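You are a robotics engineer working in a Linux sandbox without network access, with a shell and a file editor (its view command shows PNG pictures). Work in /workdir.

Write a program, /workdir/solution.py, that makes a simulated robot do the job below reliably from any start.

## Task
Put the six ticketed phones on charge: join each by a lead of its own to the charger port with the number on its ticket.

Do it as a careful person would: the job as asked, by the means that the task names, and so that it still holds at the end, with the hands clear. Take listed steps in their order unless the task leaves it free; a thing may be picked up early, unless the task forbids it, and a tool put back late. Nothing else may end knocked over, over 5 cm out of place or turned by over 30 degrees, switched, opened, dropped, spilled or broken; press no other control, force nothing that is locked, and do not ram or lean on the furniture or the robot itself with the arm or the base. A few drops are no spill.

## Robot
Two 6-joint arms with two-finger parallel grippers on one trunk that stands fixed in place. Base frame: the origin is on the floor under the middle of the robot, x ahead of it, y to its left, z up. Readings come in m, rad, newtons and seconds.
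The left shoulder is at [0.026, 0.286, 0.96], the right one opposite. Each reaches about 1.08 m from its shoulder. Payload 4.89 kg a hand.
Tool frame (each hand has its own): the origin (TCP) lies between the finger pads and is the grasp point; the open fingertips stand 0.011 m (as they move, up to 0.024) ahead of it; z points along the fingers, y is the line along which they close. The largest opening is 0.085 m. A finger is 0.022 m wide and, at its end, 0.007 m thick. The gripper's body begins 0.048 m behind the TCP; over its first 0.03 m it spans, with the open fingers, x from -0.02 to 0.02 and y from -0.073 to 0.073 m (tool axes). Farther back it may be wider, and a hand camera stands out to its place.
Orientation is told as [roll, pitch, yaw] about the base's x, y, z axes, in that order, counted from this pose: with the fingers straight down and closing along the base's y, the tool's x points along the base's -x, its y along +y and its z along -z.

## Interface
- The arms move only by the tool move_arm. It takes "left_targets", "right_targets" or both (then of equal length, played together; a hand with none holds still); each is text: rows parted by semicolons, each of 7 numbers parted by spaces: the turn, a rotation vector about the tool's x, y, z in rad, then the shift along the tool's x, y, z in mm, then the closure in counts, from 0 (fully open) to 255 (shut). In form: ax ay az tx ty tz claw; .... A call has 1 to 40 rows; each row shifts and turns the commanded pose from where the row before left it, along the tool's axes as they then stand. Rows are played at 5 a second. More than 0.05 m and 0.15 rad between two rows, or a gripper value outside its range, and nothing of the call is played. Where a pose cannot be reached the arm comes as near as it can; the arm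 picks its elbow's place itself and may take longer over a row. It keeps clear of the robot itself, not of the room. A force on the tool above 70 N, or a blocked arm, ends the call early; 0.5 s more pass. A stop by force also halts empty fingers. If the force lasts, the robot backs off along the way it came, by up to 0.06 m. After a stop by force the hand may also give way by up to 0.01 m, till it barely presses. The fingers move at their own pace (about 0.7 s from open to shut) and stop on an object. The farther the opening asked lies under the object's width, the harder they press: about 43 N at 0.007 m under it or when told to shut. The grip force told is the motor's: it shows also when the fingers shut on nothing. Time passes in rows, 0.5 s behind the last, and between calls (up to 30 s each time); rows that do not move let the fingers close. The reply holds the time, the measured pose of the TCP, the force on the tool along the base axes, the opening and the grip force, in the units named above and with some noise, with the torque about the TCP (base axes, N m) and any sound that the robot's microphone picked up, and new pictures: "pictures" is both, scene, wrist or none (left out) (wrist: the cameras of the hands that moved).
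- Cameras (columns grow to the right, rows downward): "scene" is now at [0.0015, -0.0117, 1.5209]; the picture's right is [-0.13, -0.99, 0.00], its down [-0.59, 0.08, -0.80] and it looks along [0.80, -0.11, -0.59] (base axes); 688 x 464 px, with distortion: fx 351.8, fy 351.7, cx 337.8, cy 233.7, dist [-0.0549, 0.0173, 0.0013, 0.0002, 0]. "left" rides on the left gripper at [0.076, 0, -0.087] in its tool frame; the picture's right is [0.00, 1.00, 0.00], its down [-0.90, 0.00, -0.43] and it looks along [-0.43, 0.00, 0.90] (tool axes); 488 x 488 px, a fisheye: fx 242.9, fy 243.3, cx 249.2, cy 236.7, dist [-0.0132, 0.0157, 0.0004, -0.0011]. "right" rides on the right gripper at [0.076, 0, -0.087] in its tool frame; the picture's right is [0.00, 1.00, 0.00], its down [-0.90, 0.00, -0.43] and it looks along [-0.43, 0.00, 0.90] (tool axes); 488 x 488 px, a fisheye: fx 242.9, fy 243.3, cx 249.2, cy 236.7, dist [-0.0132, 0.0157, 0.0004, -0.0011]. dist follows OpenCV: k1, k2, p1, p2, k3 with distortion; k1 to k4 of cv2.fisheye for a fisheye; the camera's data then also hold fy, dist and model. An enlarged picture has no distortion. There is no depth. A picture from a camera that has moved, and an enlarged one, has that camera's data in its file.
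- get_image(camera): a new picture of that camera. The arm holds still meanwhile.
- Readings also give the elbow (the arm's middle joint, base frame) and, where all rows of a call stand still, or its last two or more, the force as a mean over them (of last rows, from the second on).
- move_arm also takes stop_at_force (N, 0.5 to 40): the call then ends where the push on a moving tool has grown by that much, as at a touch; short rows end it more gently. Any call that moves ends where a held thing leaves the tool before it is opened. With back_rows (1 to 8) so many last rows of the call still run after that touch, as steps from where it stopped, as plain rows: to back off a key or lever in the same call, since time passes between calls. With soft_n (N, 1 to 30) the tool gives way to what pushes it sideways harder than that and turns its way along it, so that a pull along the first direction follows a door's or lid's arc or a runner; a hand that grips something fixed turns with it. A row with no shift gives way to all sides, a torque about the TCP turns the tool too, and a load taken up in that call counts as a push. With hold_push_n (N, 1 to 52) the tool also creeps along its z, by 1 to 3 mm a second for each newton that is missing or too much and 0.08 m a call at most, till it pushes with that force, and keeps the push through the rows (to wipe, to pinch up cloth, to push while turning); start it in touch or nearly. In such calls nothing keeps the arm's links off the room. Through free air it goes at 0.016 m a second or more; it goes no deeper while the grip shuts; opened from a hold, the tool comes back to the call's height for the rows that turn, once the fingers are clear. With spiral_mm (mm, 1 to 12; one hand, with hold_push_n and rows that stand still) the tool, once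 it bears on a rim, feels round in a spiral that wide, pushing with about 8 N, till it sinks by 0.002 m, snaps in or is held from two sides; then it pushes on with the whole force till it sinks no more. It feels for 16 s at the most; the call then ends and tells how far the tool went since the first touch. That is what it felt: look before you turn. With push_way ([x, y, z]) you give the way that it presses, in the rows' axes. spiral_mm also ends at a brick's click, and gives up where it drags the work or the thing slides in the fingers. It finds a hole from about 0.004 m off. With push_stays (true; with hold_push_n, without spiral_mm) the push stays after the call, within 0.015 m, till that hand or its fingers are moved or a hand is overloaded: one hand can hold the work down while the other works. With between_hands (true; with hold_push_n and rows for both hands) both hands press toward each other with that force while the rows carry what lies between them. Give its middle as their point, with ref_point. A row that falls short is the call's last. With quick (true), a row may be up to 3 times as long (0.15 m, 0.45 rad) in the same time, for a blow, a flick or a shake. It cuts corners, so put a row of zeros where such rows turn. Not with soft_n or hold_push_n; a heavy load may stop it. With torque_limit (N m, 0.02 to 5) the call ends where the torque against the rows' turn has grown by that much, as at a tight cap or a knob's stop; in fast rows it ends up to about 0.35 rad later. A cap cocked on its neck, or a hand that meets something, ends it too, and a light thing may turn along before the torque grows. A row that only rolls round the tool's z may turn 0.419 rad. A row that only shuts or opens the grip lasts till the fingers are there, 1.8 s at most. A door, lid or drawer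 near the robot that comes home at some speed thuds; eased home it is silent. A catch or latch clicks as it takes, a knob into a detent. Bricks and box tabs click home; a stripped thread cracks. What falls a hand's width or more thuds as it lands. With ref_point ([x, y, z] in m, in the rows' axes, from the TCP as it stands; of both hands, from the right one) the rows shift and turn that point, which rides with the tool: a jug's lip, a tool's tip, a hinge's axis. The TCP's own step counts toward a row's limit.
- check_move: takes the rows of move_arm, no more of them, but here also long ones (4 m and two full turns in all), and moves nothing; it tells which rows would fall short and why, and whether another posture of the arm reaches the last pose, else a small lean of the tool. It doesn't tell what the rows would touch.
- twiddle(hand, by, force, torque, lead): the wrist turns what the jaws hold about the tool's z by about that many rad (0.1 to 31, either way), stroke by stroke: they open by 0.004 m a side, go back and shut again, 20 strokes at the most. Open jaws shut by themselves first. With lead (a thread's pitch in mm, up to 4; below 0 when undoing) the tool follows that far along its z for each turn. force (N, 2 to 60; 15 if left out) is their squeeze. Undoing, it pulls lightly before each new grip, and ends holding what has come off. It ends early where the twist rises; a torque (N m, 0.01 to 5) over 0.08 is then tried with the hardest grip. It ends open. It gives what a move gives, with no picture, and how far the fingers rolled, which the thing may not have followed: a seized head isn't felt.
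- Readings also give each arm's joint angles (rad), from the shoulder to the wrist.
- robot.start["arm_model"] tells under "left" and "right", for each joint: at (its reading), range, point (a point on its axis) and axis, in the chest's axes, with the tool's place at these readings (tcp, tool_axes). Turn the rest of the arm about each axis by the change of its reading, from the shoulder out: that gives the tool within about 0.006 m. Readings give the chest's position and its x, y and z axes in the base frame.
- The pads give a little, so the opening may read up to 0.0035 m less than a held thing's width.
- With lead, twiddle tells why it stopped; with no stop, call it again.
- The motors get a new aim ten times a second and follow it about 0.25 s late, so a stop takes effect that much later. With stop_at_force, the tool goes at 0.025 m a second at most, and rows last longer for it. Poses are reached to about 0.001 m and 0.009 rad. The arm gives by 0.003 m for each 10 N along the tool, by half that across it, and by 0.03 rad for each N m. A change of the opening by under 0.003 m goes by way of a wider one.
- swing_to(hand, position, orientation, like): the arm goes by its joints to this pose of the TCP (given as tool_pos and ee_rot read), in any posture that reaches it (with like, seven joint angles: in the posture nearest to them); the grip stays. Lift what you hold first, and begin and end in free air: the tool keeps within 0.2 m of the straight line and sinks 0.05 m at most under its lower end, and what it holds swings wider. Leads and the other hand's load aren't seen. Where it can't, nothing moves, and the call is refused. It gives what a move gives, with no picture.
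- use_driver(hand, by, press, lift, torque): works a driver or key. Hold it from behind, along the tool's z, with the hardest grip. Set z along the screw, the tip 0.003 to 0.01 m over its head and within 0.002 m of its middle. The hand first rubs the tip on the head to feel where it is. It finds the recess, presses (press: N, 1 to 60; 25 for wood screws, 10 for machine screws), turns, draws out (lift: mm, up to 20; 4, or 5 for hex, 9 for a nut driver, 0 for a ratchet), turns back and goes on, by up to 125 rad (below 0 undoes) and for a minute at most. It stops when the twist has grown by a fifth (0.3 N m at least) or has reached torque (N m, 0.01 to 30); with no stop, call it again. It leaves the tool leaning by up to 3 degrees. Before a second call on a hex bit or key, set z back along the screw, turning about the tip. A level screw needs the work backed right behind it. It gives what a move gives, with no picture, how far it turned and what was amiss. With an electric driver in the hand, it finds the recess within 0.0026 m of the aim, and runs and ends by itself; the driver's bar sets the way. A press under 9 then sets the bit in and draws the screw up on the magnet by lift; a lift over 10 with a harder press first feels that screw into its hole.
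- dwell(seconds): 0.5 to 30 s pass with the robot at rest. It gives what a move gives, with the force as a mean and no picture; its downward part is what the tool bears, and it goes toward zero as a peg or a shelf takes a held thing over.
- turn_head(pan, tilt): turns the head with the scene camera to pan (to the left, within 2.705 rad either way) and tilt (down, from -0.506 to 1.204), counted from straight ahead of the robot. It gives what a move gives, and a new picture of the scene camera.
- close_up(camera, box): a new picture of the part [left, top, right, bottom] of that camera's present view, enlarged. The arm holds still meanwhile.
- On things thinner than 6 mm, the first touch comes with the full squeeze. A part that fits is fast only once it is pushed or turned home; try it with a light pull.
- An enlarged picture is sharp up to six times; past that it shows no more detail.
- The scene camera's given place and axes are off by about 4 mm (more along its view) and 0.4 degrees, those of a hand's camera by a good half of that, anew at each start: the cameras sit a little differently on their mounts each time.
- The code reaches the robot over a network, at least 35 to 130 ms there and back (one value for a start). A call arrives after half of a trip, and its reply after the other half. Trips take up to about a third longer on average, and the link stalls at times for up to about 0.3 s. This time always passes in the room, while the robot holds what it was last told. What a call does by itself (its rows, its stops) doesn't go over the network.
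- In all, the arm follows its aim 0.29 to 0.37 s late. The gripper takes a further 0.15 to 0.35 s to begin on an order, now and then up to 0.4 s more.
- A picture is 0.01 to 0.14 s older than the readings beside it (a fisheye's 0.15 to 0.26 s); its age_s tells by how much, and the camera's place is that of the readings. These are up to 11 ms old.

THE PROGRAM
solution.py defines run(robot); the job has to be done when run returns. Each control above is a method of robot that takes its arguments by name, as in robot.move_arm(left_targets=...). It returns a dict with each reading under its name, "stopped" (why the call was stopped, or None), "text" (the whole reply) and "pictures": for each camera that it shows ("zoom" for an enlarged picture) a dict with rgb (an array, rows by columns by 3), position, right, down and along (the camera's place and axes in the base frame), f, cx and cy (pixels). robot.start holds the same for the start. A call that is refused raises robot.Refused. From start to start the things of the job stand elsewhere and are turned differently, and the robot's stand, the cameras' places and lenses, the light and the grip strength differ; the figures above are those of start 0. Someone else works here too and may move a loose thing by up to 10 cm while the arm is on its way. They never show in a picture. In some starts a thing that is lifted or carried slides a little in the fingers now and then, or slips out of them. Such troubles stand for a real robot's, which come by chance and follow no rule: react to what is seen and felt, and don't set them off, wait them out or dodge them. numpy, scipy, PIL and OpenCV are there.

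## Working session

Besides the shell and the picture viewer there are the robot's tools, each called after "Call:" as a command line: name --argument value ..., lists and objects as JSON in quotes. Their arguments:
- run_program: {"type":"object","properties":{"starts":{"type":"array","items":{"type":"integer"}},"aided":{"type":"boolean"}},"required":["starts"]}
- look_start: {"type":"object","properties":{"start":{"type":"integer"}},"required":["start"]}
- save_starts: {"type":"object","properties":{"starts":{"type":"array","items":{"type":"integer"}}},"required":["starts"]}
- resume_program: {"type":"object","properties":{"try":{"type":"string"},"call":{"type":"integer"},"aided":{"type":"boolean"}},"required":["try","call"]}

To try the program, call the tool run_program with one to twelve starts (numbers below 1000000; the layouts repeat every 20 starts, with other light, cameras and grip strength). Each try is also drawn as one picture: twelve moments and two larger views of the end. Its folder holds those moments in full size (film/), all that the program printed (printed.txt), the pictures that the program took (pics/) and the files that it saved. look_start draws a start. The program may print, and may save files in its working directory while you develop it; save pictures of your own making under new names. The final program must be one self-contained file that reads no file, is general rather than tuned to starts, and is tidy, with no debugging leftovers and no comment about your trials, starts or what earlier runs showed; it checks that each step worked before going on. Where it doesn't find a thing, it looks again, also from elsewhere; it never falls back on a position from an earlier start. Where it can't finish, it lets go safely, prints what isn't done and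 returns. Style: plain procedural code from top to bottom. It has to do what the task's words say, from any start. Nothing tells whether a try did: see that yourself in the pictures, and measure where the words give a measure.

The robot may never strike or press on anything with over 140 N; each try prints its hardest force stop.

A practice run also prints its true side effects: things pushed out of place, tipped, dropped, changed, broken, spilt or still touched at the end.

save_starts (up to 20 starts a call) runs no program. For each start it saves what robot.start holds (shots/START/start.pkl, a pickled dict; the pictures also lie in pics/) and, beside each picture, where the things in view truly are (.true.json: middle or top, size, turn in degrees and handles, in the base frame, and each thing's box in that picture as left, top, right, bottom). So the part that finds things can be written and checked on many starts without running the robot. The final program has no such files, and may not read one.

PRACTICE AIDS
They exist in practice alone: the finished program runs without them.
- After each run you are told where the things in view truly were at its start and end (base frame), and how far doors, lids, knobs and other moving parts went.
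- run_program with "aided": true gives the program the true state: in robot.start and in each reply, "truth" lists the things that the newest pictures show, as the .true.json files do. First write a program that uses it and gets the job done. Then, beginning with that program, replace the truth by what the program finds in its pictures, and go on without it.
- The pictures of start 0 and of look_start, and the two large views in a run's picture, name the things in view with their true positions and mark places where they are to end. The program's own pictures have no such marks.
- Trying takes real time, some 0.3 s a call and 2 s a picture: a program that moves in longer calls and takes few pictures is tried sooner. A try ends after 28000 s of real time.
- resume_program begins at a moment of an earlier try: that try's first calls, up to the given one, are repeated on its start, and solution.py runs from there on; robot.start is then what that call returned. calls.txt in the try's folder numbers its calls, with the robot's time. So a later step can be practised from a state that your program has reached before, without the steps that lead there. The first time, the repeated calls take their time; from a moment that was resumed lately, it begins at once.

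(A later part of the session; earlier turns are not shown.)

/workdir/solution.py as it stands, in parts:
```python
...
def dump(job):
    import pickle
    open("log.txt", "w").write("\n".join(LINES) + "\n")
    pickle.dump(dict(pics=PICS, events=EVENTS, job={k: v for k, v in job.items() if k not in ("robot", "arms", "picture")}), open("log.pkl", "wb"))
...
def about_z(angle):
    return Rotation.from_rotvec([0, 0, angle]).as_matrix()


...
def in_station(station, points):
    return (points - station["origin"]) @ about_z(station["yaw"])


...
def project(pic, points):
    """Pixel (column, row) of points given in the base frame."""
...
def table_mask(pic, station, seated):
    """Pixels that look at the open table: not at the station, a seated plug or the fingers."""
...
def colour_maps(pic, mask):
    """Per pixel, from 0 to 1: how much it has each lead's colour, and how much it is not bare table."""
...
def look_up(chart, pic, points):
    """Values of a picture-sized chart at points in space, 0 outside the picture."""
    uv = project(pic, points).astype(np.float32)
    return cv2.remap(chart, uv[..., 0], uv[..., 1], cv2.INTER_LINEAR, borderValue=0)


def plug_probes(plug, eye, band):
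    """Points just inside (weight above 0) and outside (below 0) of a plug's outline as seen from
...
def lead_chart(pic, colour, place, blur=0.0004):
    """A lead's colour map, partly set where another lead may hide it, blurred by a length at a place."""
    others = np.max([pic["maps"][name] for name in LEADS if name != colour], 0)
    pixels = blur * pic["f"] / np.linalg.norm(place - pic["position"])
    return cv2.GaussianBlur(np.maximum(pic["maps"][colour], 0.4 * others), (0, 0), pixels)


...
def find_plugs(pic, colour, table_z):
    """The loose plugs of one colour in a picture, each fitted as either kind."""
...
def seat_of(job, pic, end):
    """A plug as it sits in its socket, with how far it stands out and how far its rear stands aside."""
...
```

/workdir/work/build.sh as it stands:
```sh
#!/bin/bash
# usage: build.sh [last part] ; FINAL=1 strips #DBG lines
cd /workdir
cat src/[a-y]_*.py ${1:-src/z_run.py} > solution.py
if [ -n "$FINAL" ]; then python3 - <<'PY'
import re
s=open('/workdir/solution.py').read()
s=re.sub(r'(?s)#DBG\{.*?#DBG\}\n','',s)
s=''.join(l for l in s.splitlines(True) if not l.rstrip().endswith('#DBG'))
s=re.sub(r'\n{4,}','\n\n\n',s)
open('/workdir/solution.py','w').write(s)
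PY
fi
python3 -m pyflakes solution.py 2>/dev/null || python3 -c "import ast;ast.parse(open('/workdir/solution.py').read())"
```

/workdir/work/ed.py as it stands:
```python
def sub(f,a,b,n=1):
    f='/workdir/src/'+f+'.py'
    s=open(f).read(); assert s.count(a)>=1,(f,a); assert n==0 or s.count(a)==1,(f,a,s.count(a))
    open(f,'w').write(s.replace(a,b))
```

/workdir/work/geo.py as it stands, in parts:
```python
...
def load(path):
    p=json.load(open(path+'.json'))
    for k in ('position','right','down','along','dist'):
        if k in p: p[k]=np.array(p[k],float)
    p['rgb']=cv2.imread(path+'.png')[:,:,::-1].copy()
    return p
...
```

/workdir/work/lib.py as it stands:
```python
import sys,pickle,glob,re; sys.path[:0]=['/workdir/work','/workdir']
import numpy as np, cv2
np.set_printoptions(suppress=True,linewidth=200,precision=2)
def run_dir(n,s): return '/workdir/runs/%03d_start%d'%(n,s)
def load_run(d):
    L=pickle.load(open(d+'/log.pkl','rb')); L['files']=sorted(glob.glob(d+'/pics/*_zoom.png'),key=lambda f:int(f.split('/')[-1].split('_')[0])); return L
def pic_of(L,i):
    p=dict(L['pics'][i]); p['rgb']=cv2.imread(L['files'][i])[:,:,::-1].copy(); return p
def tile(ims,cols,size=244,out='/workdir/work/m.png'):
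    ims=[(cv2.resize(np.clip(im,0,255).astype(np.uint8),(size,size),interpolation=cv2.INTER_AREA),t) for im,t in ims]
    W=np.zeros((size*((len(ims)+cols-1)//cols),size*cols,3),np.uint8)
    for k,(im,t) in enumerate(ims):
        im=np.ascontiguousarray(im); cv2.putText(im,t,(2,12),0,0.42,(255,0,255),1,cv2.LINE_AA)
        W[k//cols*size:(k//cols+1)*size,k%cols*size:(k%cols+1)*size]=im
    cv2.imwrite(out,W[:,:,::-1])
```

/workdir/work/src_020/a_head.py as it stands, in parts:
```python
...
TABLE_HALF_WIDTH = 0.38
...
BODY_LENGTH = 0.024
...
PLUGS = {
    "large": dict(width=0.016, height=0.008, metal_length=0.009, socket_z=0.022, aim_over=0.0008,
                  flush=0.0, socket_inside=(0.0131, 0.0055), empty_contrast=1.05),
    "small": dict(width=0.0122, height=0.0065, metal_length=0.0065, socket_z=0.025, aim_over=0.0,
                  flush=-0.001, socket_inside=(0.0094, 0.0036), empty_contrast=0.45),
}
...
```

View /workdir/runs/020_start332/film.png

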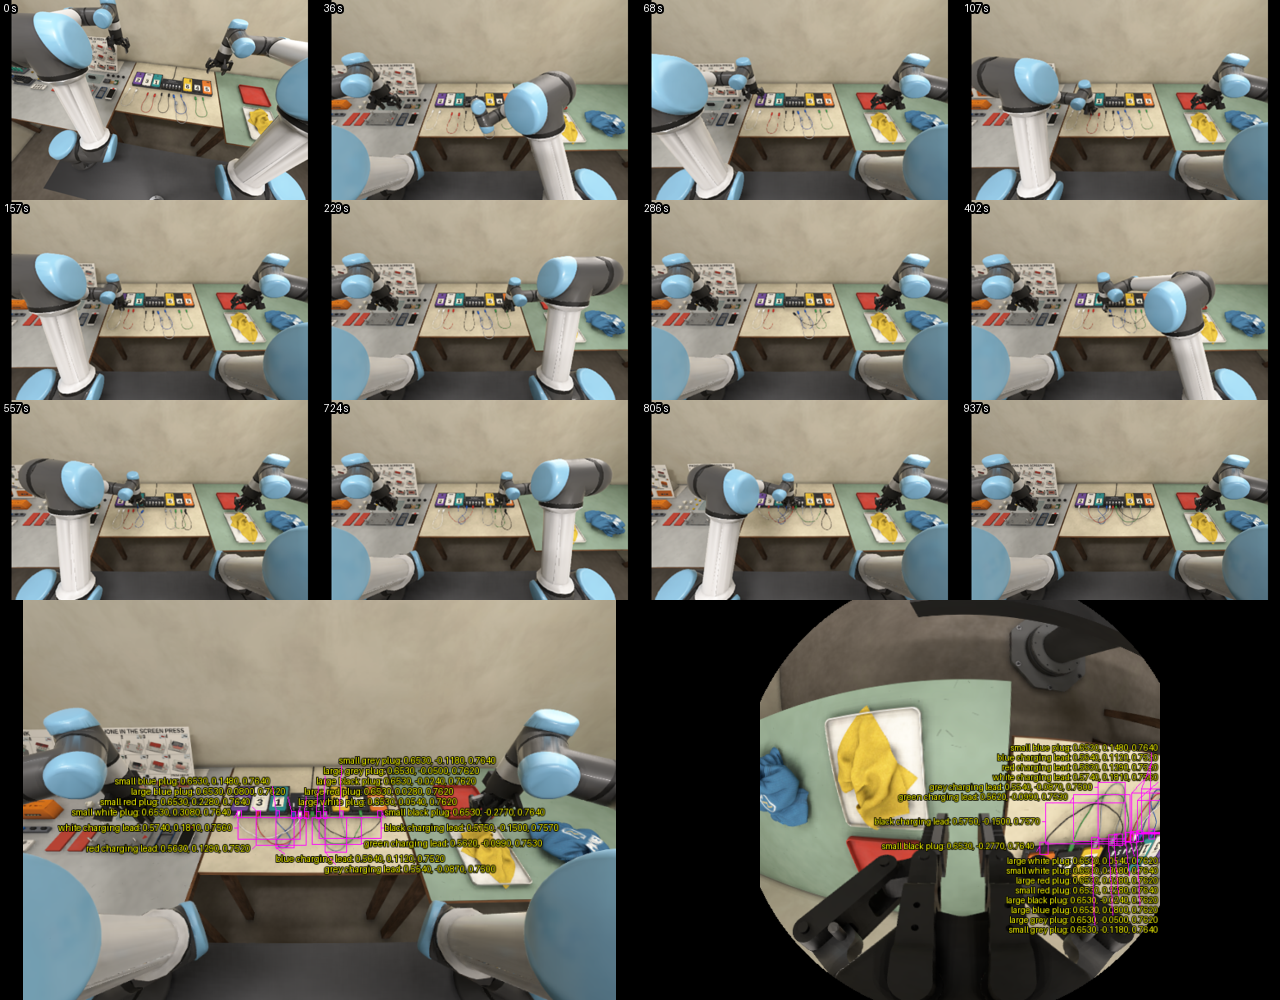

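```bash
cd /workdir/work; python3 - <<'E'
from lib import *
import solution as S
L=load_run(run_dir(20,332)); st=L['job']['station']
for e in L['events']:
    if e[0]=='seen' and (e[1]<24):
        p=e[4]; print(e[1],e[2],e[3],np.round(1000*S.in_station(st,p['centre'])[:2]),'%.2f'%p['yaw'],'sc %.2f gain %.2f'%(p['score'],e[5]))
E
grep -v "  mv" ../runs/020_start332/log.txt | cut -c1-200 | head -70; cat show.py | head -40
```

```text
14 green large [ -45. -204.] 0.09 sc 0.90 gain 0.44
14 green small [ -39. -264.] 0.08 sc 0.93 gain 0.55
15 grey large [-121.  -57.] 0.13 sc 0.82 gain 0.32
15 grey small [-112. -116.] 0.15 sc 0.68 gain 0.19
15 blue large [-57. -30.] 0.25 sc 0.82 gain 0.37
15 blue small [-41. -88.] 0.27 sc 0.77 gain 0.29
15 green large [ -46. -204.] 0.11 sc 0.85 gain 0.58
16 black small [-56.  70.] 0.00 sc 0.76 gain 0.32
16 red large [-76. 123.] -0.09 sc 0.94 gain 0.51
16 red small [-71. 183.] -0.11 sc 0.91 gain 0.52
16 blue large [-59. -31.] 0.27 sc 0.75 gain 0.49
17 white large [-55. 284.] -0.16 sc 0.89 gain 0.44
17 white small [-46. 344.] -0.16 sc 0.89 gain 0.51
17 red small [-73. 183.] -0.07 sc 0.91 gain 0.78
18 grey small [-112. -116.] 0.15 sc 0.68 gain 0.26
18 black small [-269. -376.] -1.65 sc 0.63 gain 0.05
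19 grey large [-120.  -57.] 0.13 sc 0.80 gain 0.50
19 grey small [-111. -116.] 0.17 sc 0.58 gain 0.30
20 grey large [-120.  -57.] 0.13 sc 0.80 gain 0.16
22 red small [-72. 183.] -0.09 sc 0.97 gain 0.86
22 red large [-77. 123.] -0.09 sc 0.90 gain 0.68
23 white small [-46. 344.] -0.16 sc 0.89 gain 0.74
23 white large [-55. 284.] -0.17 sc 0.90 gain 0.70
23 black small [-56.  70.] 0.01 sc 0.77 gain 0.32
23 red small [-38. 214.] -0.03 sc 0.93 gain 0.82
23 red large [-78. 123.] -0.09 sc 0.89 gain 0.67
row score 0.92 scale 0.988
digits [2 3 1 6 4 5] [0.95 0.93 0.94 0.94 0.96 0.92] [0.49 0.53 0.34 0.67 0.12 0.67]
digits [1 2 3 4 5 6] [0.32 0.72 0.72 0.59 0.54 0.64] [0.3  0.35 0.42 0.21 0.48 0.49]
ports 6 0.88 0
fit [665.32  12.56 739.8   -4.31   0.     0.07  -0.04  -0.59  -0.31  -0.6    0.    -0.     0.    -0.    -0.    -0.  ] rms 0.11
ports 6 1.42 0
fit [664.42  14.81 741.15  -2.39   1.24  -0.82  -2.1   -4.96  -0.9    0.59   0.     0.    -0.     0.     0.     0.  ] rms 0.23
ports 6 1.23 0
fit [664.57  15.07 740.01  -1.85   1.31  -2.14  -1.74  -6.32  -0.02   1.29  -0.     0.    -0.    -0.     0.    -0.  ] rms 0.17
ports 6 1.06 0
fit [664.59  15.1  739.91  -3.01   1.    -2.32  -1.71  -6.76   1.03   3.06   0.    -0.     0.    -0.    -0.     0.  ] rms 0.41
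socket [-0.46 -0.79  0.  ] 0.58
socket [-0.4  -0.42  0.  ] 0.66
socket [-0.48 -0.06  0.  ] 0.59
ports 6 1.32 0
fit [664.58  15.09 739.9   -2.41   0.96  -2.32  -1.71  -6.71   1.24   2.71   1.19  -0.56  -1.02  -1.06  -0.91   2.62] rms 0.37
ports 6 1.46 -1
fit [664.62  15.25 739.89  -1.3    1.12  -2.23  -1.74  -6.38   1.3    2.14   0.62   0.95  -0.65   4.99   1.71   3.56] rms 0.55
ports 6 1.33 0
fit [664.92  15.33 740.24  -6.55   1.28  -1.81  -1.65  -6.4    0.25   5.38   1.64   0.99  -0.63   2.91  -3.96   4.1 ] rms 0.75
ports 6 1.16 0
fit [664.95  15.41 739.93  -6.58   1.33  -1.87  -1.57  -5.66   0.35   5.69   1.79   0.06  -0.73  -0.04  -4.82   5.64] rms 0.76
socket [1.08 0.14 0.  ] 0.61
socket [1.   0.52 0.  ] 0.48
socket [1.06 1.03 0.  ] 0.59
PICK [('blue', 's', 170), ('blue', 'l', 58), ('grey', 's', 99), ('grey', 'l', 130), ('red', 's', 1), ('red', 'l', 100), ('green', 's', 125), ('green', 'l', 17), ('white', 's', 105), ('white', 'l', 1),
GRIP red small left [-72.06 182.8 ] -0.09 s-5 l1 t1 c0 cov0
pinch [0.08 0.75 0.17]
opening 12.50 43.90
PICK [('blue', 's', 190), ('blue', 'l', 141), ('grey', 's', 96), ('grey', 'l', 127), ('red', 'l', -1), ('green', 's', 121), ('green', 'l', 14), ('white', 's', 105), ('white', 'l', 0), ('black', 's', 1
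GRIP red large left [-76.89 123.16] -0.11 s-5 l3 t1 c0 cov0
pinch [ 0.19 -0.    0.27]
opening 16.10 43.70
PICK [('blue', 's', 99), ('blue', 'l', 119), ('grey', 's', 95), ('grey', 'l', 125), ('green', 's', 119), ('green', 'l', 12), ('white', 's', 107), ('white', 'l', 2), ('black', 's', 108), ('black', 'l',
GRIP white large left [-54.7  284.43] -0.16 s-5 l3 t1 c0 cov0
pinch [-0.09  0.11  0.27]
opening 16.00 43.70
PICK [('blue', 's', 103), ('blue', 'l', 123), ('grey', 's', 99), ('grey', 'l', 129), ('green', 's', 124), ('green', 'l', 16), ('white', 's', 0), ('black', 's', 112), ('black', 'l', 262)]
GRIP white small left [-46.16 344.02] -0.15 s-5 l1 t1 c0 cov0
pinch [-0.61 -0.56 -0.13]
opening 12.50 43.40
PICK [('blue', 's', 105), ('blue', 'l', 125), ('grey', 's', 101), ('grey', 'l', 131), ('green', 's', 126), ('green', 'l', 18), ('black', 's', 114), ('black', 'l', 264)]
GRIP green large right [ -45.2  -203.46] 0.09 s-5 l3 t1 c0 cov0
pinch [ 0.37 -0.18 -0.33]
opening 16.00 44.10
PICK [('blue', 's', 93), ('blue', 'l', 117), ('grey', 's', 63), ('grey', 'l', 123), ('green', 's', 1), ('black', 's', 89), ('black', 'l', 234)]
GRIP green small right [ -39.08 -263.09] 0.09 s-5 l1 t1 c0 cov0
pinch [ 0.64 -0.12 -0.43]
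opening 12.30 44.50
PICK [('blue', 's', 95), ('blue', 'l', 119), ('grey', 's', 63), ('grey', 'l', 124), ('black', 's', 44), ('black', 'l', 131)]
GRIP black small right [-54.21  70.19] 0.00 s-5 l1 t1 c0 cov0
pinch [ 0.1   0.04 -0.73]
opening 12.30 44.10
PICK [('blue', 's', 65), ('blue', 'l', 29), ('grey', 's', 53), ('grey', 'l', 127), ('black', 's', 31), ('black', 'l', 104)]
GRIP blue large left [-57.37 -30.35] 0.27 s-5 l3 t1 c0 cov0
pinch [-1.66 -0.81 -0.13]
opening 15.90 44.00
PICK [('blue', 's', 136), ('grey', 's', 56), ('grey', 'l', 127), ('black', 's', 40), ('black', 'l', 59)]
GRIP black small right [ -77.11 -218.45] -1.52 s-4 l1 t1 c0 cov0
pinch [ 0.61 -0.37 -0.53]
opening 12.40 44.00
PICK [('blue', 's', 137), ('grey', 's', 56), ('grey', 'l', 130), ('green', 's', 53), ('green', 'l', 156), ('black', 'l', 60)]
NEWSPOT green small [ -38.  -221.5    0. ]
GRIP green small right [ -40.14 -191.61] 0.20 s-25 l1 t0 c22 cov0
pinch [-0.96 -0.87  0.37]
opening 6.00 41.10
PICK [('blue', 's', 116), ('grey', 's', -2), ('grey', 'l', 128), ('black', 'l', 30)]
GRIP grey small right [-111.52 -115.66] 0.13 s-5 l1 t1 c0 cov0
pinch [ 0.38 -0.31 -0.13]
opening 12.50 43.40
# show.py RUN START kinds(comma)|all [first last [cols size]] ; first/last = picture index, or with a 't' prefix robot time
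from lib import *
d=run_dir(int(sys.argv[1]),int(sys.argv[2])); L=load_run(d); kinds=sys.argv[3].split(',')
T=[float(l.split()[1]) for l in open(d+'/calls.txt') if 'close_up' in l]
args=sys.argv[4:]+['0','999','7','244'][len(sys.argv)-4:]
a,b=[int(np.searchsorted(T,float(x[1:]))) if x[0]=='t' else int(x) for x in args[:2]]; cols,size=int(args[2]),int(args[3])
ims=[];done=set()
for e in L['events']:
    if (e[0] in kinds or kinds==['all']) and isinstance(e[1],int) and a<=e[1]<=b and e[1] not in done:
        done.add(e[1]); ims.append((pic_of(L,e[1])['rgb'],'%d t%d %s %s'%(e[1],T[e[1]],e[0],' '.join(x for x in e[2:4] if isinstance(x,str)))))
tile(ims,cols,size); print(len(ims))
```

```bash
cd /workdir/work; python3 show.py 20 332 wide 15 20 3 440
```

```text
6
```

View /workdir/work/m.png

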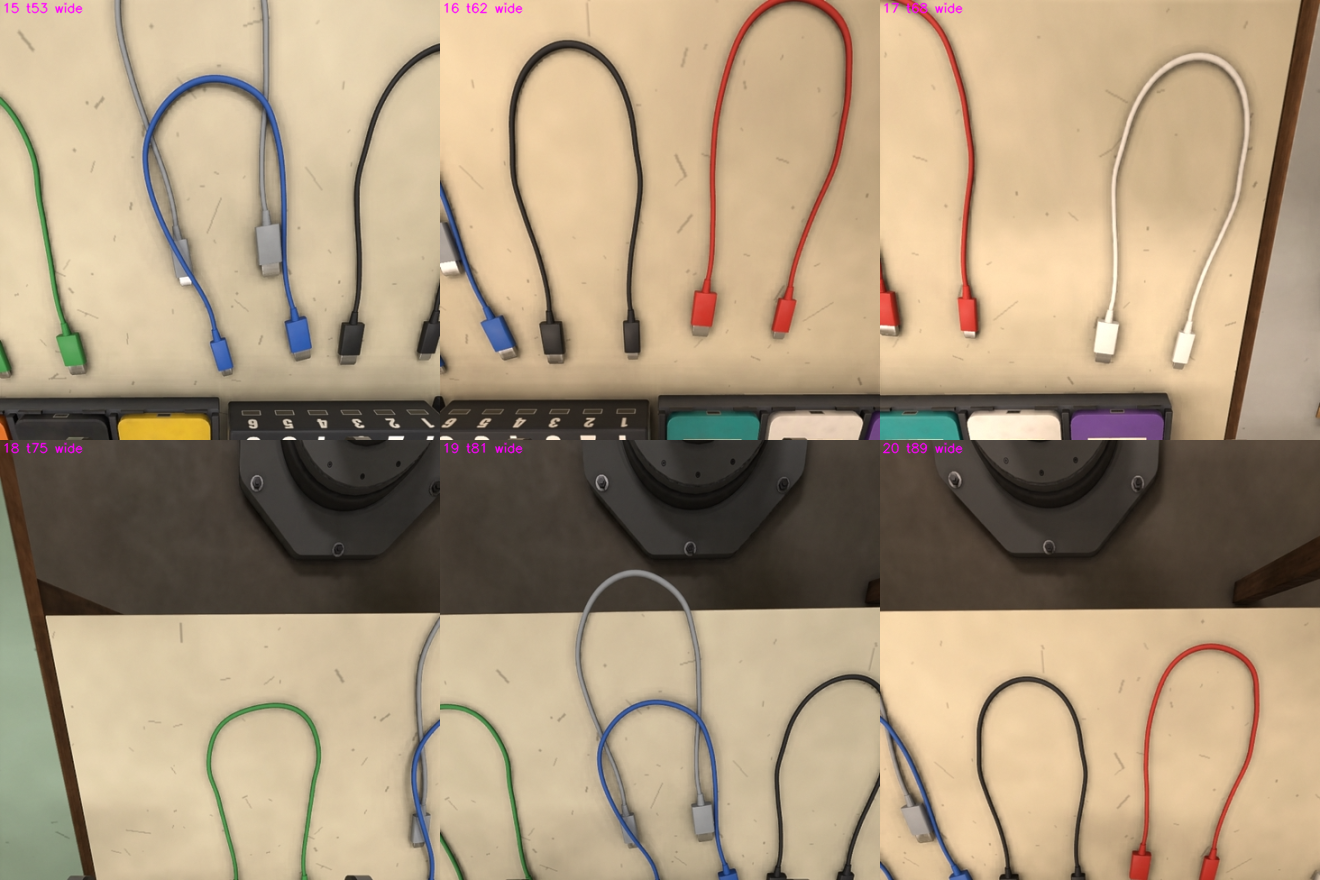

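```bash
cd /workdir/work; python3 - <<'E'
from lib import *
import solution as S
L=load_run(run_dir(20,332)); st=L['job']['station']
ims=[]
for i in (15,16,18):
    pic=pic_of(L,i); pic['mask']=S.table_mask(pic,st,[]); pic['maps']=S.colour_maps(pic,pic['mask'])
    for f in S.find_plugs(pic,'black',st['origin'][2]):
        print(i,{k:(np.round(1000*S.in_station(st,p['centre'])[:2]),round(float(p['yaw']),2),round(p['score'],2)) for k,p in f.items()})
    ims.append((pic['rgb'],str(i))); ims.append(((np.dstack([pic['maps']['black'],pic['maps']['grey'],pic['mask']*.3])*255).astype(np.uint8),'black/grey'))
tile(ims,4,400)
E
```

```text
15 {'large': (array([-53.,   9.]), -0.04, 0.67), 'small': (array([-53.,  11.]), 0.01, 0.67)}
16 {'large': (array([-56.,  67.]), -0.08, 0.51), 'small': (array([-56.,  70.]), 0.0, 0.76)}
16 {'large': (array([-55.,   9.]), -0.03, 0.67), 'small': (array([-55.,  10.]), 0.0, 0.65)}
18 {'large': (array([-270., -376.]), -1.71, 0.51), 'small': (array([-269., -376.]), -1.65, 0.63)}
```

View /workdir/work/m.png

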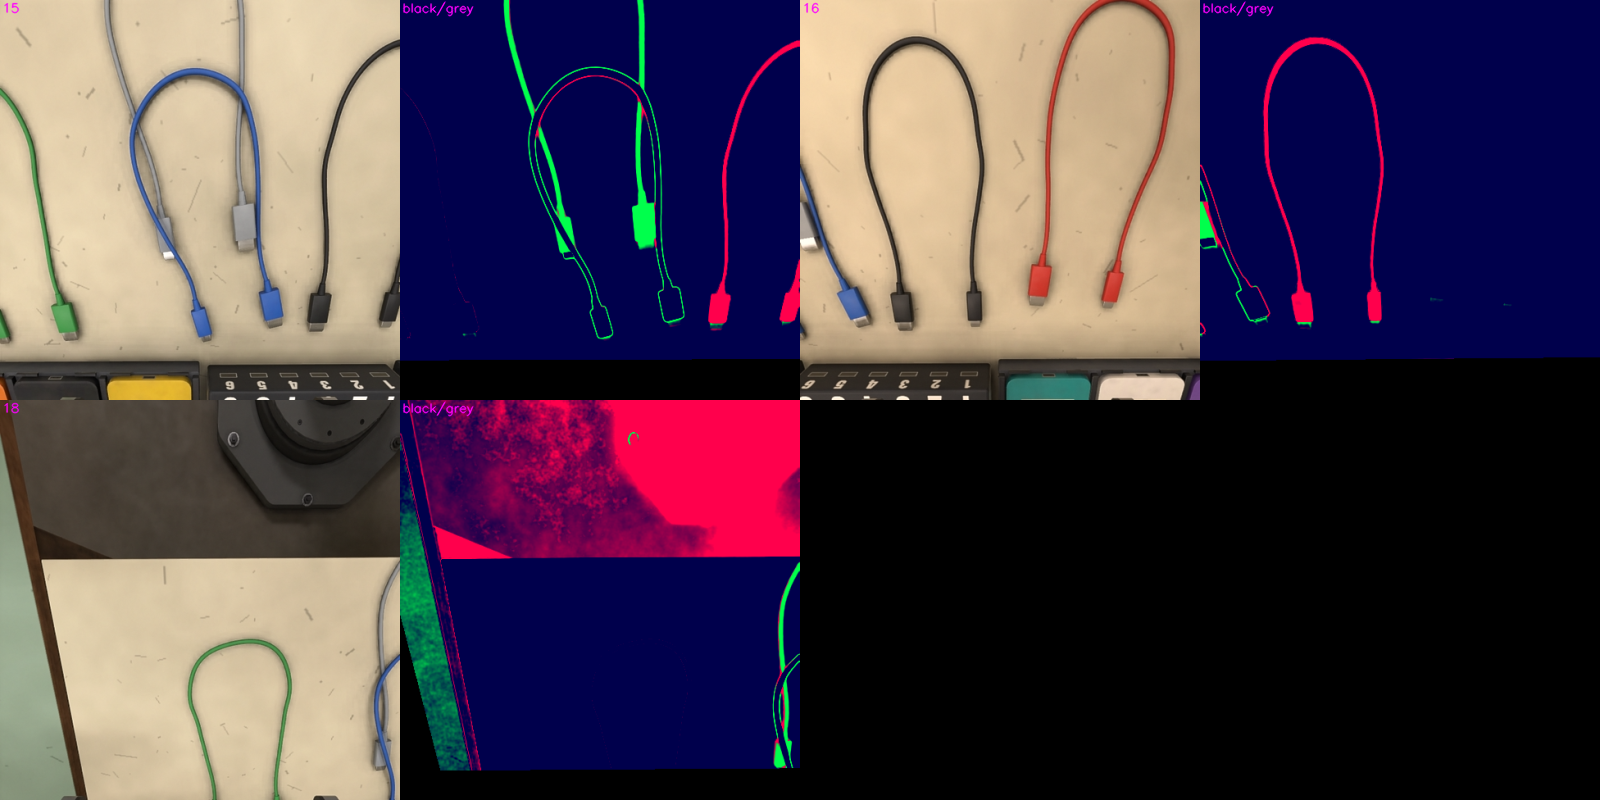

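```bash
cd /workdir/work; cat lib.py; ls ../shots/12/pics | head; python3 -c "
import json;d=json.load(open('../shots/12/pics/000_scene.true.json'));print(json.dumps(d)[:1500])"
```

```text
import sys,pickle,glob,re; sys.path[:0]=['/workdir/work','/workdir']
import numpy as np, cv2
np.set_printoptions(suppress=True,linewidth=200,precision=2)
def run_dir(n,s): return '/workdir/runs/%03d_start%d'%(n,s)
def load_run(d):
    L=pickle.load(open(d+'/log.pkl','rb')); L['files']=sorted(glob.glob(d+'/pics/*_zoom.png'),key=lambda f:int(f.split('/')[-1].split('_')[0])); return L
def pic_of(L,i):
    p=dict(L['pics'][i]); p['rgb']=cv2.imread(L['files'][i])[:,:,::-1].copy(); return p
def tile(ims,cols,size=244,out='/workdir/work/m.png'):
    ims=[(cv2.resize(np.clip(im,0,255).astype(np.uint8),(size,size),interpolation=cv2.INTER_AREA),t) for im,t in ims]
    W=np.zeros((size*((len(ims)+cols-1)//cols),size*cols,3),np.uint8)
    for k,(im,t) in enumerate(ims):
        im=np.ascontiguousarray(im); cv2.putText(im,t,(2,12),0,0.42,(255,0,255),1,cv2.LINE_AA)
        W[k//cols*size:(k//cols+1)*size,k%cols*size:(k%cols+1)*size]=im
    cv2.imwrite(out,W[:,:,::-1])
000_left.json
000_left.png
000_left.true.json
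000_right.json
000_right.png
000_right.true.json
000_scene.json
000_scene.png
000_scene.true.json
{"time_s": 0.0, "things": [{"name": "white charging lead", "centre": [0.516, 0.345, 0.742], "corners": [[0.455, 0.331, 0.742], [0.593, 0.303, 0.744], [0.602, 0.362, 0.743], [0.461, 0.377, 0.742]], "top_z": 0.744, "box": [241, 202, 282, 245]}, {"name": "large white plug", "centre": [0.612, 0.3, 0.744], "size": [0.016, 0.008, 0.042], "yaw": -99.0, "tilt": 90, "foot_top_z": [0.74, 0.748], "box": [280, 197, 288, 208]}, {"name": "small white plug", "centre": [0.619, 0.359, 0.743], "size": [0.012, 0.007, 0.04], "yaw": -99.0, "tilt": 90, "foot_top_z": [0.74, 0.747], "box": [263, 194, 270, 203]}, {"name": "red charging lead", "centre": [0.49, 0.178, 0.742], "corners": [[0.428, 0.159, 0.742], [0.569, 0.14, 0.744], [0.575, 0.2, 0.743], [0.433, 0.206, 0.742]], "top_z": 0.744, "box": [297, 217, 334, 264]}, {"name": "large red plug", "centre": [0.588, 0.139, 0.744], "size": [0.016, 0.008, 0.042], "yaw": -95.0, "tilt": 90, "foot_top_z": [0.74, 0.748], "box": [331, 211, 339, 222]}, {"name": "small red plug", "centre": [0.592, 0.198, 0.743], "size": [0.012, 0.007, 0.04], "yaw": -95.0, "tilt": 90, "foot_top_z": [0.74, 0.747], "box": [312, 207, 319, 217]}, {"name": "black charging lead", "centre": [0.509, 0.054, 0.742], "corners": [[0.449, 0.078, 0.742], [0.451, 0.031, 0.742], [0.591, 0.025, 0.744], [0.591, 0.085, 0.743]], "top_z": 0.744, "box": [344, 219, 374, 265]}, {"name": "large black plug", "centre": [0.61, 0.025, 0.744], "size": [0.016, 0.008, 0.042], "yaw": -89.0, "tilt": 90, "foot_top
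```

```bash
cd /workdir/work; cat > t20.py <<'E'
# survey detection statistics over all runs: true / false candidates per colour
from lib import *
import solution as S, json, os
from multiprocessing import Pool
def truth(s):
    T={}
    for cam in ('scene','left','right'):
        for t in json.load(open('/workdir/shots/%d/pics/000_%s.true.json'%(s%20,cam)))['things']:
            w=t['name'].split()
            if w[-1]=='plug': T[(w[1],w[0])]=np.array(t['centre'])
    return T
def one(d):
    try: L=load_run(d)
    except Exception: return []
    st=L['job']['station']; s=int(d.split('start')[1]); T=truth(s); out=[]
    if st is None: return []
    ev=[e for e in L['events'] if e[0] in('wide','close')]; idx=[]
    for e in ev:
        if e[0]=='close': break
        idx.append(e[1])
    for i in idx[:8]:
        pic=pic_of(L,i); pic['mask']=S.table_mask(pic,st,[]); pic['maps']=S.colour_maps(pic,pic['mask'])
        for c in COL:
            for f in S.find_plugs(pic,c,st['origin'][2]):
                b=max(f.values(),key=lambda p:p['score']); k=[kk for kk in S.PLUGS if (c,kk) in T and np.linalg.norm((T[(c,kk)]-b['centre'])[:2])<.012]
                out.append((d[-12:],i,c,k[0] if k else None,f['large']['score'],f['small']['score'],S.in_station(st,b['centre'])[:2]))
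    return out
COL=sys.argv[1].split(',')
ds=[d for r in sys.argv[2:] for d in sorted(glob.glob('/workdir/runs/%03d_start*'%int(r)))]
with Pool(2) as p: R=sum(p.map(one,ds),[])
pickle.dump(R,open('/tmp/t20.pkl','wb'))
for c in COL:
    for k in ('large','small'):
        best={}
        for r in R:
            if r[2]==c and r[3]==k:
                sc,o=(r[4],r[5]) if k=='large' else (r[5],r[4]); g=2*sc-o-.7
                if g>best.get(r[0],(-9,))[0]: best[r[0]]=(g,sc,o)
        v=np.array(list(best.values())); print(c,k,len(v),'gain pct',np.percentile(v[:,0],[0,5,10,25,50]),'score',np.percentile(v[:,1],[0,5,10,25,50]))
    F=sorted([(round(max(r[4],r[5]),2),r[0],r[1],np.round(1000*r[6])) for r in R if r[2]==c and r[3] is None],key=lambda x:-x[0])
    print(c,'false',len(F),F[:8])
E
time python3 t20.py black,grey,white 13 14 15 19 20
```

```text
black large 59 gain pct [-0.18 -0.01  0.03  0.09  0.14] score [0.62 0.67 0.68 0.72 0.74]
black small 59 gain pct [0.16 0.21 0.29 0.38 0.44] score [0.68 0.71 0.76 0.81 0.84]
black false 37 [(0.63, '020_start332', 18, array([-269., -376.])), (0.56, '015_start127', 18, array([-272., -376.])), (0.56, '019_start252', 18, array([-270., -375.])), (0.54, '019_start224', 18, array([-270., -376.])), (0.52, '014_start111', 18, array([-271., -375.])), (0.51, '014_start104', 18, array([-271., -376.])), (0.51, '020_start304', 18, array([-270., -376.])), (0.5, '015_start152', 18, array([-272., -374.]))]
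grey large 59 gain pct [0.31 0.32 0.32 0.41 0.48] score [0.81 0.82 0.82 0.86 0.91]
grey small 59 gain pct [0.14 0.17 0.18 0.41 0.48] score [0.66 0.68 0.68 0.84 0.88]
grey false 93 [(0.52, '015_start152', 21, array([-105.,  406.])), (0.5, '013_start103', 17, array([ -4., 405.])), (0.5, '013_start113', 17, array([ -6., 404.])), (0.5, '013_start118', 17, array([ -7., 405.])), (0.5, '014_start109', 17, array([ -5., 405.])), (0.5, '014_start139', 17, array([ -4., 405.])), (0.5, '015_start127', 17, array([ -3., 404.])), (0.49, '013_start100', 17, array([ -4., 405.]))]
white large 59 gain pct [-0.06  0.04  0.24  0.39  0.42] score [0.56 0.62 0.8  0.86 0.88]
white small 59 gain pct [0.42 0.46 0.47 0.5  0.52] score [0.83 0.86 0.86 0.88 0.9 ]
white false 1 [(0.42, '019_start239', 14, array([ -33., -381.]))]
real	3m47.600s
user	6m51.595s
sys	0m5.910s
```

```bash
cd /workdir/work; python3 - <<'E'
from lib import *
import solution as S
ims=[]
for run,s,i,c in ((20,332,16,'black'),(20,332,15,'black'),(20,312,16,'black'),(20,301,16,'black')):
    L=load_run(run_dir(run,s)); st=L['job']['station']
    pic=pic_of(L,i); pic['mask']=S.table_mask(pic,st,[]); pic['maps']=S.colour_maps(pic,pic['mask'])
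    for f in S.find_plugs(pic,c,st['origin'][2]):
        p=f['large']
        if p['score']<f['small']['score']-.1: continue
        ax=S.about_z(p['yaw']); pts,w=S.plug_probes(p,ax.T@(pic['position']-p['centre']),.001)
        chart=S.lead_chart(pic,c,p['centre']); P=p['centre']+pts@ax.T
        v=S.look_up(chart,pic,P[None])[0]
        uv=S.project(pic,P); c0=S.project(pic,p['centre']).astype(int); R=70
        for src in (pic['rgb'],np.dstack([chart*255]*3).astype(np.uint8)):
            pad=cv2.copyMakeBorder(src,R,R,R,R,cv2.BORDER_CONSTANT)
            im=cv2.resize(pad[c0[1]:c0[1]+2*R,c0[0]:c0[0]+2*R],None,fx=3,fy=3,interpolation=cv2.INTER_CUBIC)
            for (a,b),ww in zip(uv,w): cv2.circle(im,(int((a-c0[0]+R+.5)*3),int((b-c0[1]+R+.5)*3)),2,(0,255,0) if ww>0 else (255,0,0),-1)
            ims.append((im,'%d %.2f %.2f'%(s,p['score'],f['small']['score'])))
        print(s,i,'pos %.2f neg %.2f'%(v[w>0]@w[w>0],v[w<0]@w[w<0]))
tile(ims,4,400)
E
python3 - <<'E'
import pickle,numpy as np
R=pickle.load(open('/tmp/t20.pkl','rb'))
for r in R:
    if r[2]=='white' and r[3]=='large' and r[4]<.7: print(r)
E
```

```text
332 16 pos 0.70 neg -0.02
332 15 pos 0.69 neg -0.01
312 16 pos 0.73 neg -0.01
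301 16 pos 0.78 neg -0.03
('014_start104', 16, 'white', 'large', 0.6216660295923493, 0.5901309288154257, array([-0.15787642,  0.17790692]))
('014_start104', 17, 'white', 'large', 0.5581533424653808, 0.4816168460189012, array([-0.1578217 ,  0.17770074]))
('014_start104', 20, 'white', 'large', 0.5995666128675781, 0.663822979917, array([-0.15750426,  0.17465345]))
('014_start104', 21, 'white', 'large', 0.5335758264179232, 0.5442204157649113, array([-0.15686291,  0.17553287]))
('015_start124', 16, 'white', 'large', 0.596790785251938, 0.5971912035056554, array([-0.15863194,  0.17461809]))
('015_start124', 17, 'white', 'large', 0.6349149079828653, 0.517802303042121, array([-0.15869861,  0.17780329]))
('015_start144', 16, 'white', 'large', 0.5928684147102986, 0.607267358595572, array([-0.15766437,  0.17520701]))
('015_start144', 17, 'white', 'large', 0.6209707188499002, 0.4955859876381579, array([-0.15673135,  0.17808464]))
('019_start224', 16, 'white', 'large', 0.5943232773921381, 0.6433591040507155, array([-0.15839212,  0.17383748]))
('019_start224', 17, 'white', 'large', 0.5827889136960962, 0.47354357465099006, array([-0.15908273,  0.17753057]))
('019_start224', 20, 'white', 'large', 0.5880988512181623, 0.6810248479613322, array([-0.15787072,  0.17428377]))
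('019_start224', 21, 'white', 'large', 0.5184847450041516, 0.4351649269762388, array([-0.15844759,  0.17748824]))
('020_start304', 16, 'white', 'large', 0.6057326967744389, 0.597259541334997, array([-0.15846435,  0.17840568]))
('020_start304', 17, 'white', 'large', 0.5570317189485917, 0.47051932898393417, array([-0.15826497,  0.17794152]))
('020_start304', 20, 'white', 'large', 0.5956153741922908, 0.6639134086128821, array([-0.15788571,  0.17453025]))
('020_start304', 21, 'white', 'large', 0.5392816395617291, 0.5147725464779406, array([-0.15822965,  0.17814197]))
```

View /workdir/work/m.png

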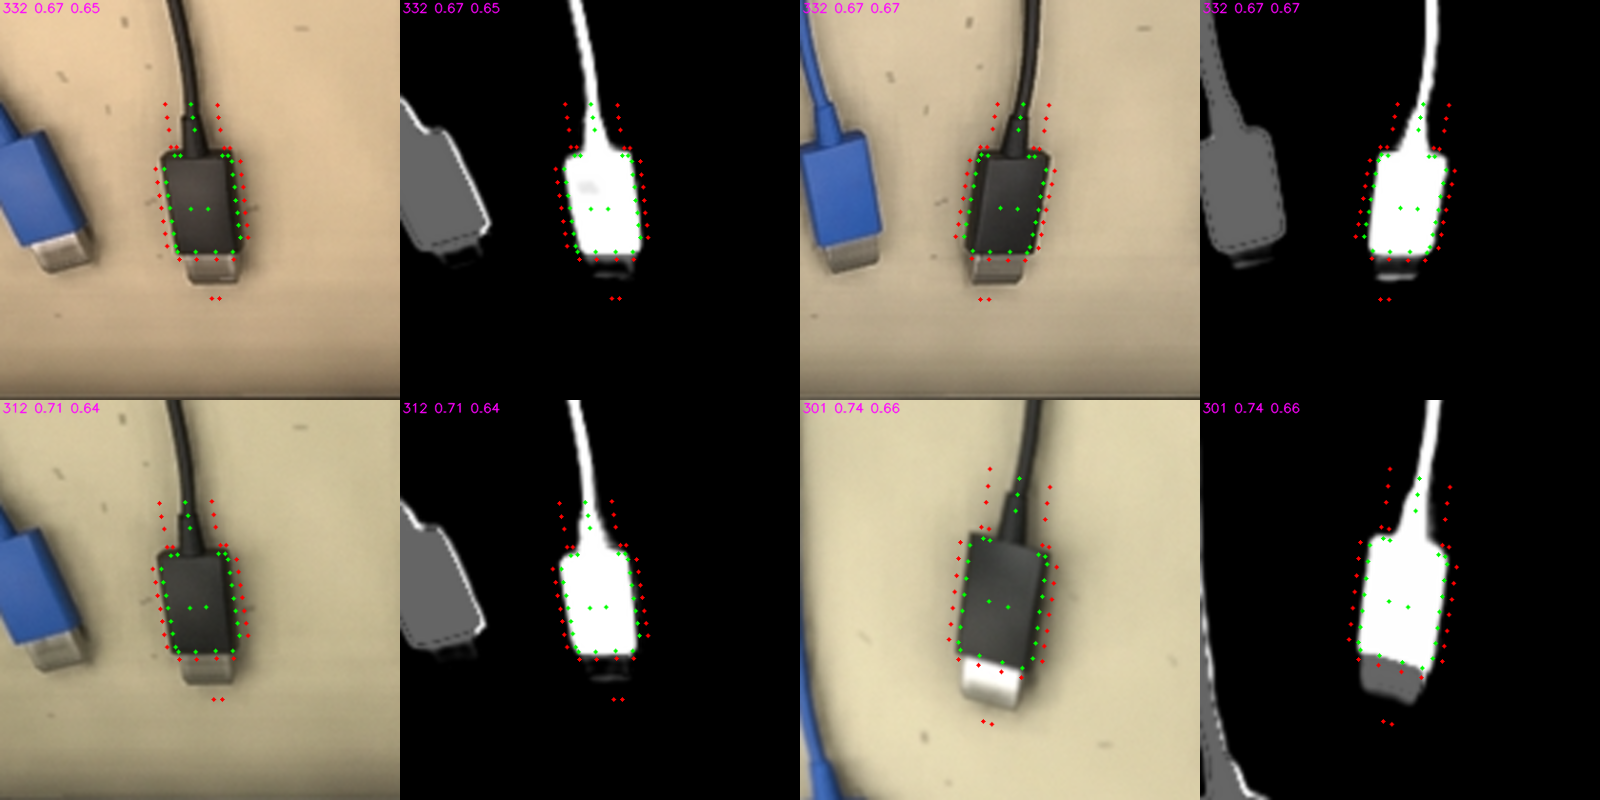

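```bash
cd /workdir/work; python3 - <<'E'
from ed import sub
sub('e_plugs','''    w, top, half = PLUGS[kind]["width"] / 2, PLUGS[kind]["height"] / 2 - 0.0004, BODY_LENGTH / 2
    pale =''','''    inset = 0.0005 if colour == "black" else 0  # the table's light spills over a dark edge
    w, top, half = PLUGS[kind]["width"] / 2 - inset, PLUGS[kind]["height"] / 2 - 0.0004, BODY_LENGTH / 2 - inset
    pale =''')
sub('e_plugs','''            mask &= np.abs(points[..., 1]) < TABLE_HALF_WIDTH + 0.05''','''            mask &= (np.abs(points[..., 1]) < TABLE_HALF_WIDTH + 0.05) & (points[..., 0] > TABLE_FRONT - 0.02)''')
sub('a_head','''TABLE_HALF_WIDTH = 0.38
''','''TABLE_HALF_WIDTH = 0.38
TABLE_FRONT = -0.232
''')
E
./build.sh; time python3 t20.py black 13 14 15 19 20
```

```text
black large 59 gain pct [0.24 0.35 0.37 0.42 0.46] score [0.77 0.82 0.84 0.87 0.88]
black small 59 gain pct [0.34 0.39 0.4  0.44 0.47] score [0.82 0.83 0.84 0.86 0.88]
black false 12 [(0.47, '014_start106', 16, array([-203.,  164.])), (0.45, '014_start128', 16, array([-209.,   22.])), (0.45, '015_start153', 15, array([-204.,   22.])), (0.45, '019_start190', 16, array([-220.,   32.])), (0.44, '014_start109', 16, array([-211.,   48.])), (0.44, '014_start110', 16, array([-219.,   33.])), (0.44, '015_start173', 15, array([-203.,   24.])), (0.43, '015_start153', 15, array([-221.,    5.]))]
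real	1m8.048s
user	2m5.692s
sys	0m1.712s
```

```bash
cd /workdir/work; cat > t21.py <<'E'
# seat offsets at the first look, old (logged) and with the present code
from lib import *
import solution as S
from multiprocessing import Pool
def one(d):
    L=load_run(d); st=L['job']['station']; out=[]; done=set()
    for l in open(d+'/log.txt'):
        w=l.split()
        if w[:1]==['SEAT'] and (w[2],w[3]) not in done and w[2] in COL:
            done.add((w[2],w[3]))
            end=[e for e in L['job']['ends'] if (e['colour'],e['kind'])==(w[2],w[3])][0]
            pic=pic_of(L,int(w[1])); pic['mask']=S.table_mask(pic,st,[]); pic['maps']=S.colour_maps(pic,pic['mask'])
            p,o=S.seat_of(dict(station=st),pic,end)
            out.append((w[2],w[3],float(w[4]),float(w[5]),p['score'],1000*o[0],1000*o[1]))
    return out
COL=sys.argv[1].split(',')
ds=[d for r in sys.argv[2:] for d in sorted(glob.glob('/workdir/runs/%03d_start*'%int(r)))]
with Pool(2) as p: R=sum(p.map(one,ds),[])
for c in COL:
    for k in S.PLUGS:
        v=np.array([r[2:] for r in R if r[:2]==(c,k)]); print(c,k,len(v)); print(np.percentile(v,[0,10,50,90,100],0).T)
E
python3 t21.py black,red 14 19 20; grep -v "  mv" ../runs/020_start304/log.txt | grep -n -i "white" | cut -c1-200 | grep -v PICK
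```

```text
black large 36
[[ 0.88  0.91  0.93  0.95  0.95]
 [-2.17 -1.93 -1.5  -1.   -0.33]
 [ 0.85  0.89  0.92  0.94  0.96]
 [-1.85 -1.5  -1.   -0.5   0.17]
 [-0.78 -0.41 -0.11  0.3   0.49]]
black small 36
[[ 0.8   0.82  0.86  0.89  0.91]
 [-2.27 -1.88 -1.27 -0.61  0.  ]
 [ 0.75  0.81  0.85  0.89  0.93]
 [-1.67 -1.16 -0.63  0.24  0.68]
 [-1.25 -0.89 -0.16  0.58  0.94]]
red large 36
[[ 0.99  0.99  0.99  0.99  0.99]
 [-0.68 -0.5  -0.17  0.1   0.5 ]
 [ 0.99  0.99  0.99  0.99  0.99]
 [-0.68 -0.5  -0.17  0.1   0.5 ]
 [-0.5  -0.39 -0.03  0.4   0.61]]
red small 36
[[ 0.85  0.91  0.96  0.98  0.99]
 [-1.   -0.76 -0.18  0.56  0.83]
 [ 0.85  0.9   0.97  0.98  0.99]
 [-1.   -0.76 -0.18  0.56  0.83]
 [-1.25 -0.79 -0.05  0.38  0.9 ]]
27:GRIP white small left [-158.08  237.53] 0.01 s-5 l1 t1 c0 cov0
67:GRIP white small left [-45.6 266.3] 0.15 s-5 l1 t1 c0 cov0
71:GRIP white large left [-145.89  169.79] -0.71 s-9 l3 t1 c2 cov0
123:GRIP white small left [-75.56 249.37] 0.99 s-38 l0 t0 c54 cov0
127:GRIP white large left [-57.44 262.71] 1.25 s-5 l3 t1 c0 cov0
130:GRIP white small left [-60.89 317.62] 0.97 s-5 l1 t1 c0 cov0
135:SEAT 79 white small 0.95 0.38 0.00 1.53 0.00
136:GRIP white large left [-28.3  260.97] 0.75 s-5 l3 t1 c0 cov0
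141:SEAT 82 white large 0.99 1.10 0.10 -3.82 0.00
161:SEAT 96 white large 0.99 1.24 0.24 -4.58 0.30
165:SEAT 100 white small 0.94 0.66 0.35 3.06 -0.70
```

```bash
cd /workdir/work; python3 show.py 20 304 all 70 103 6 260
```

```text
31
```

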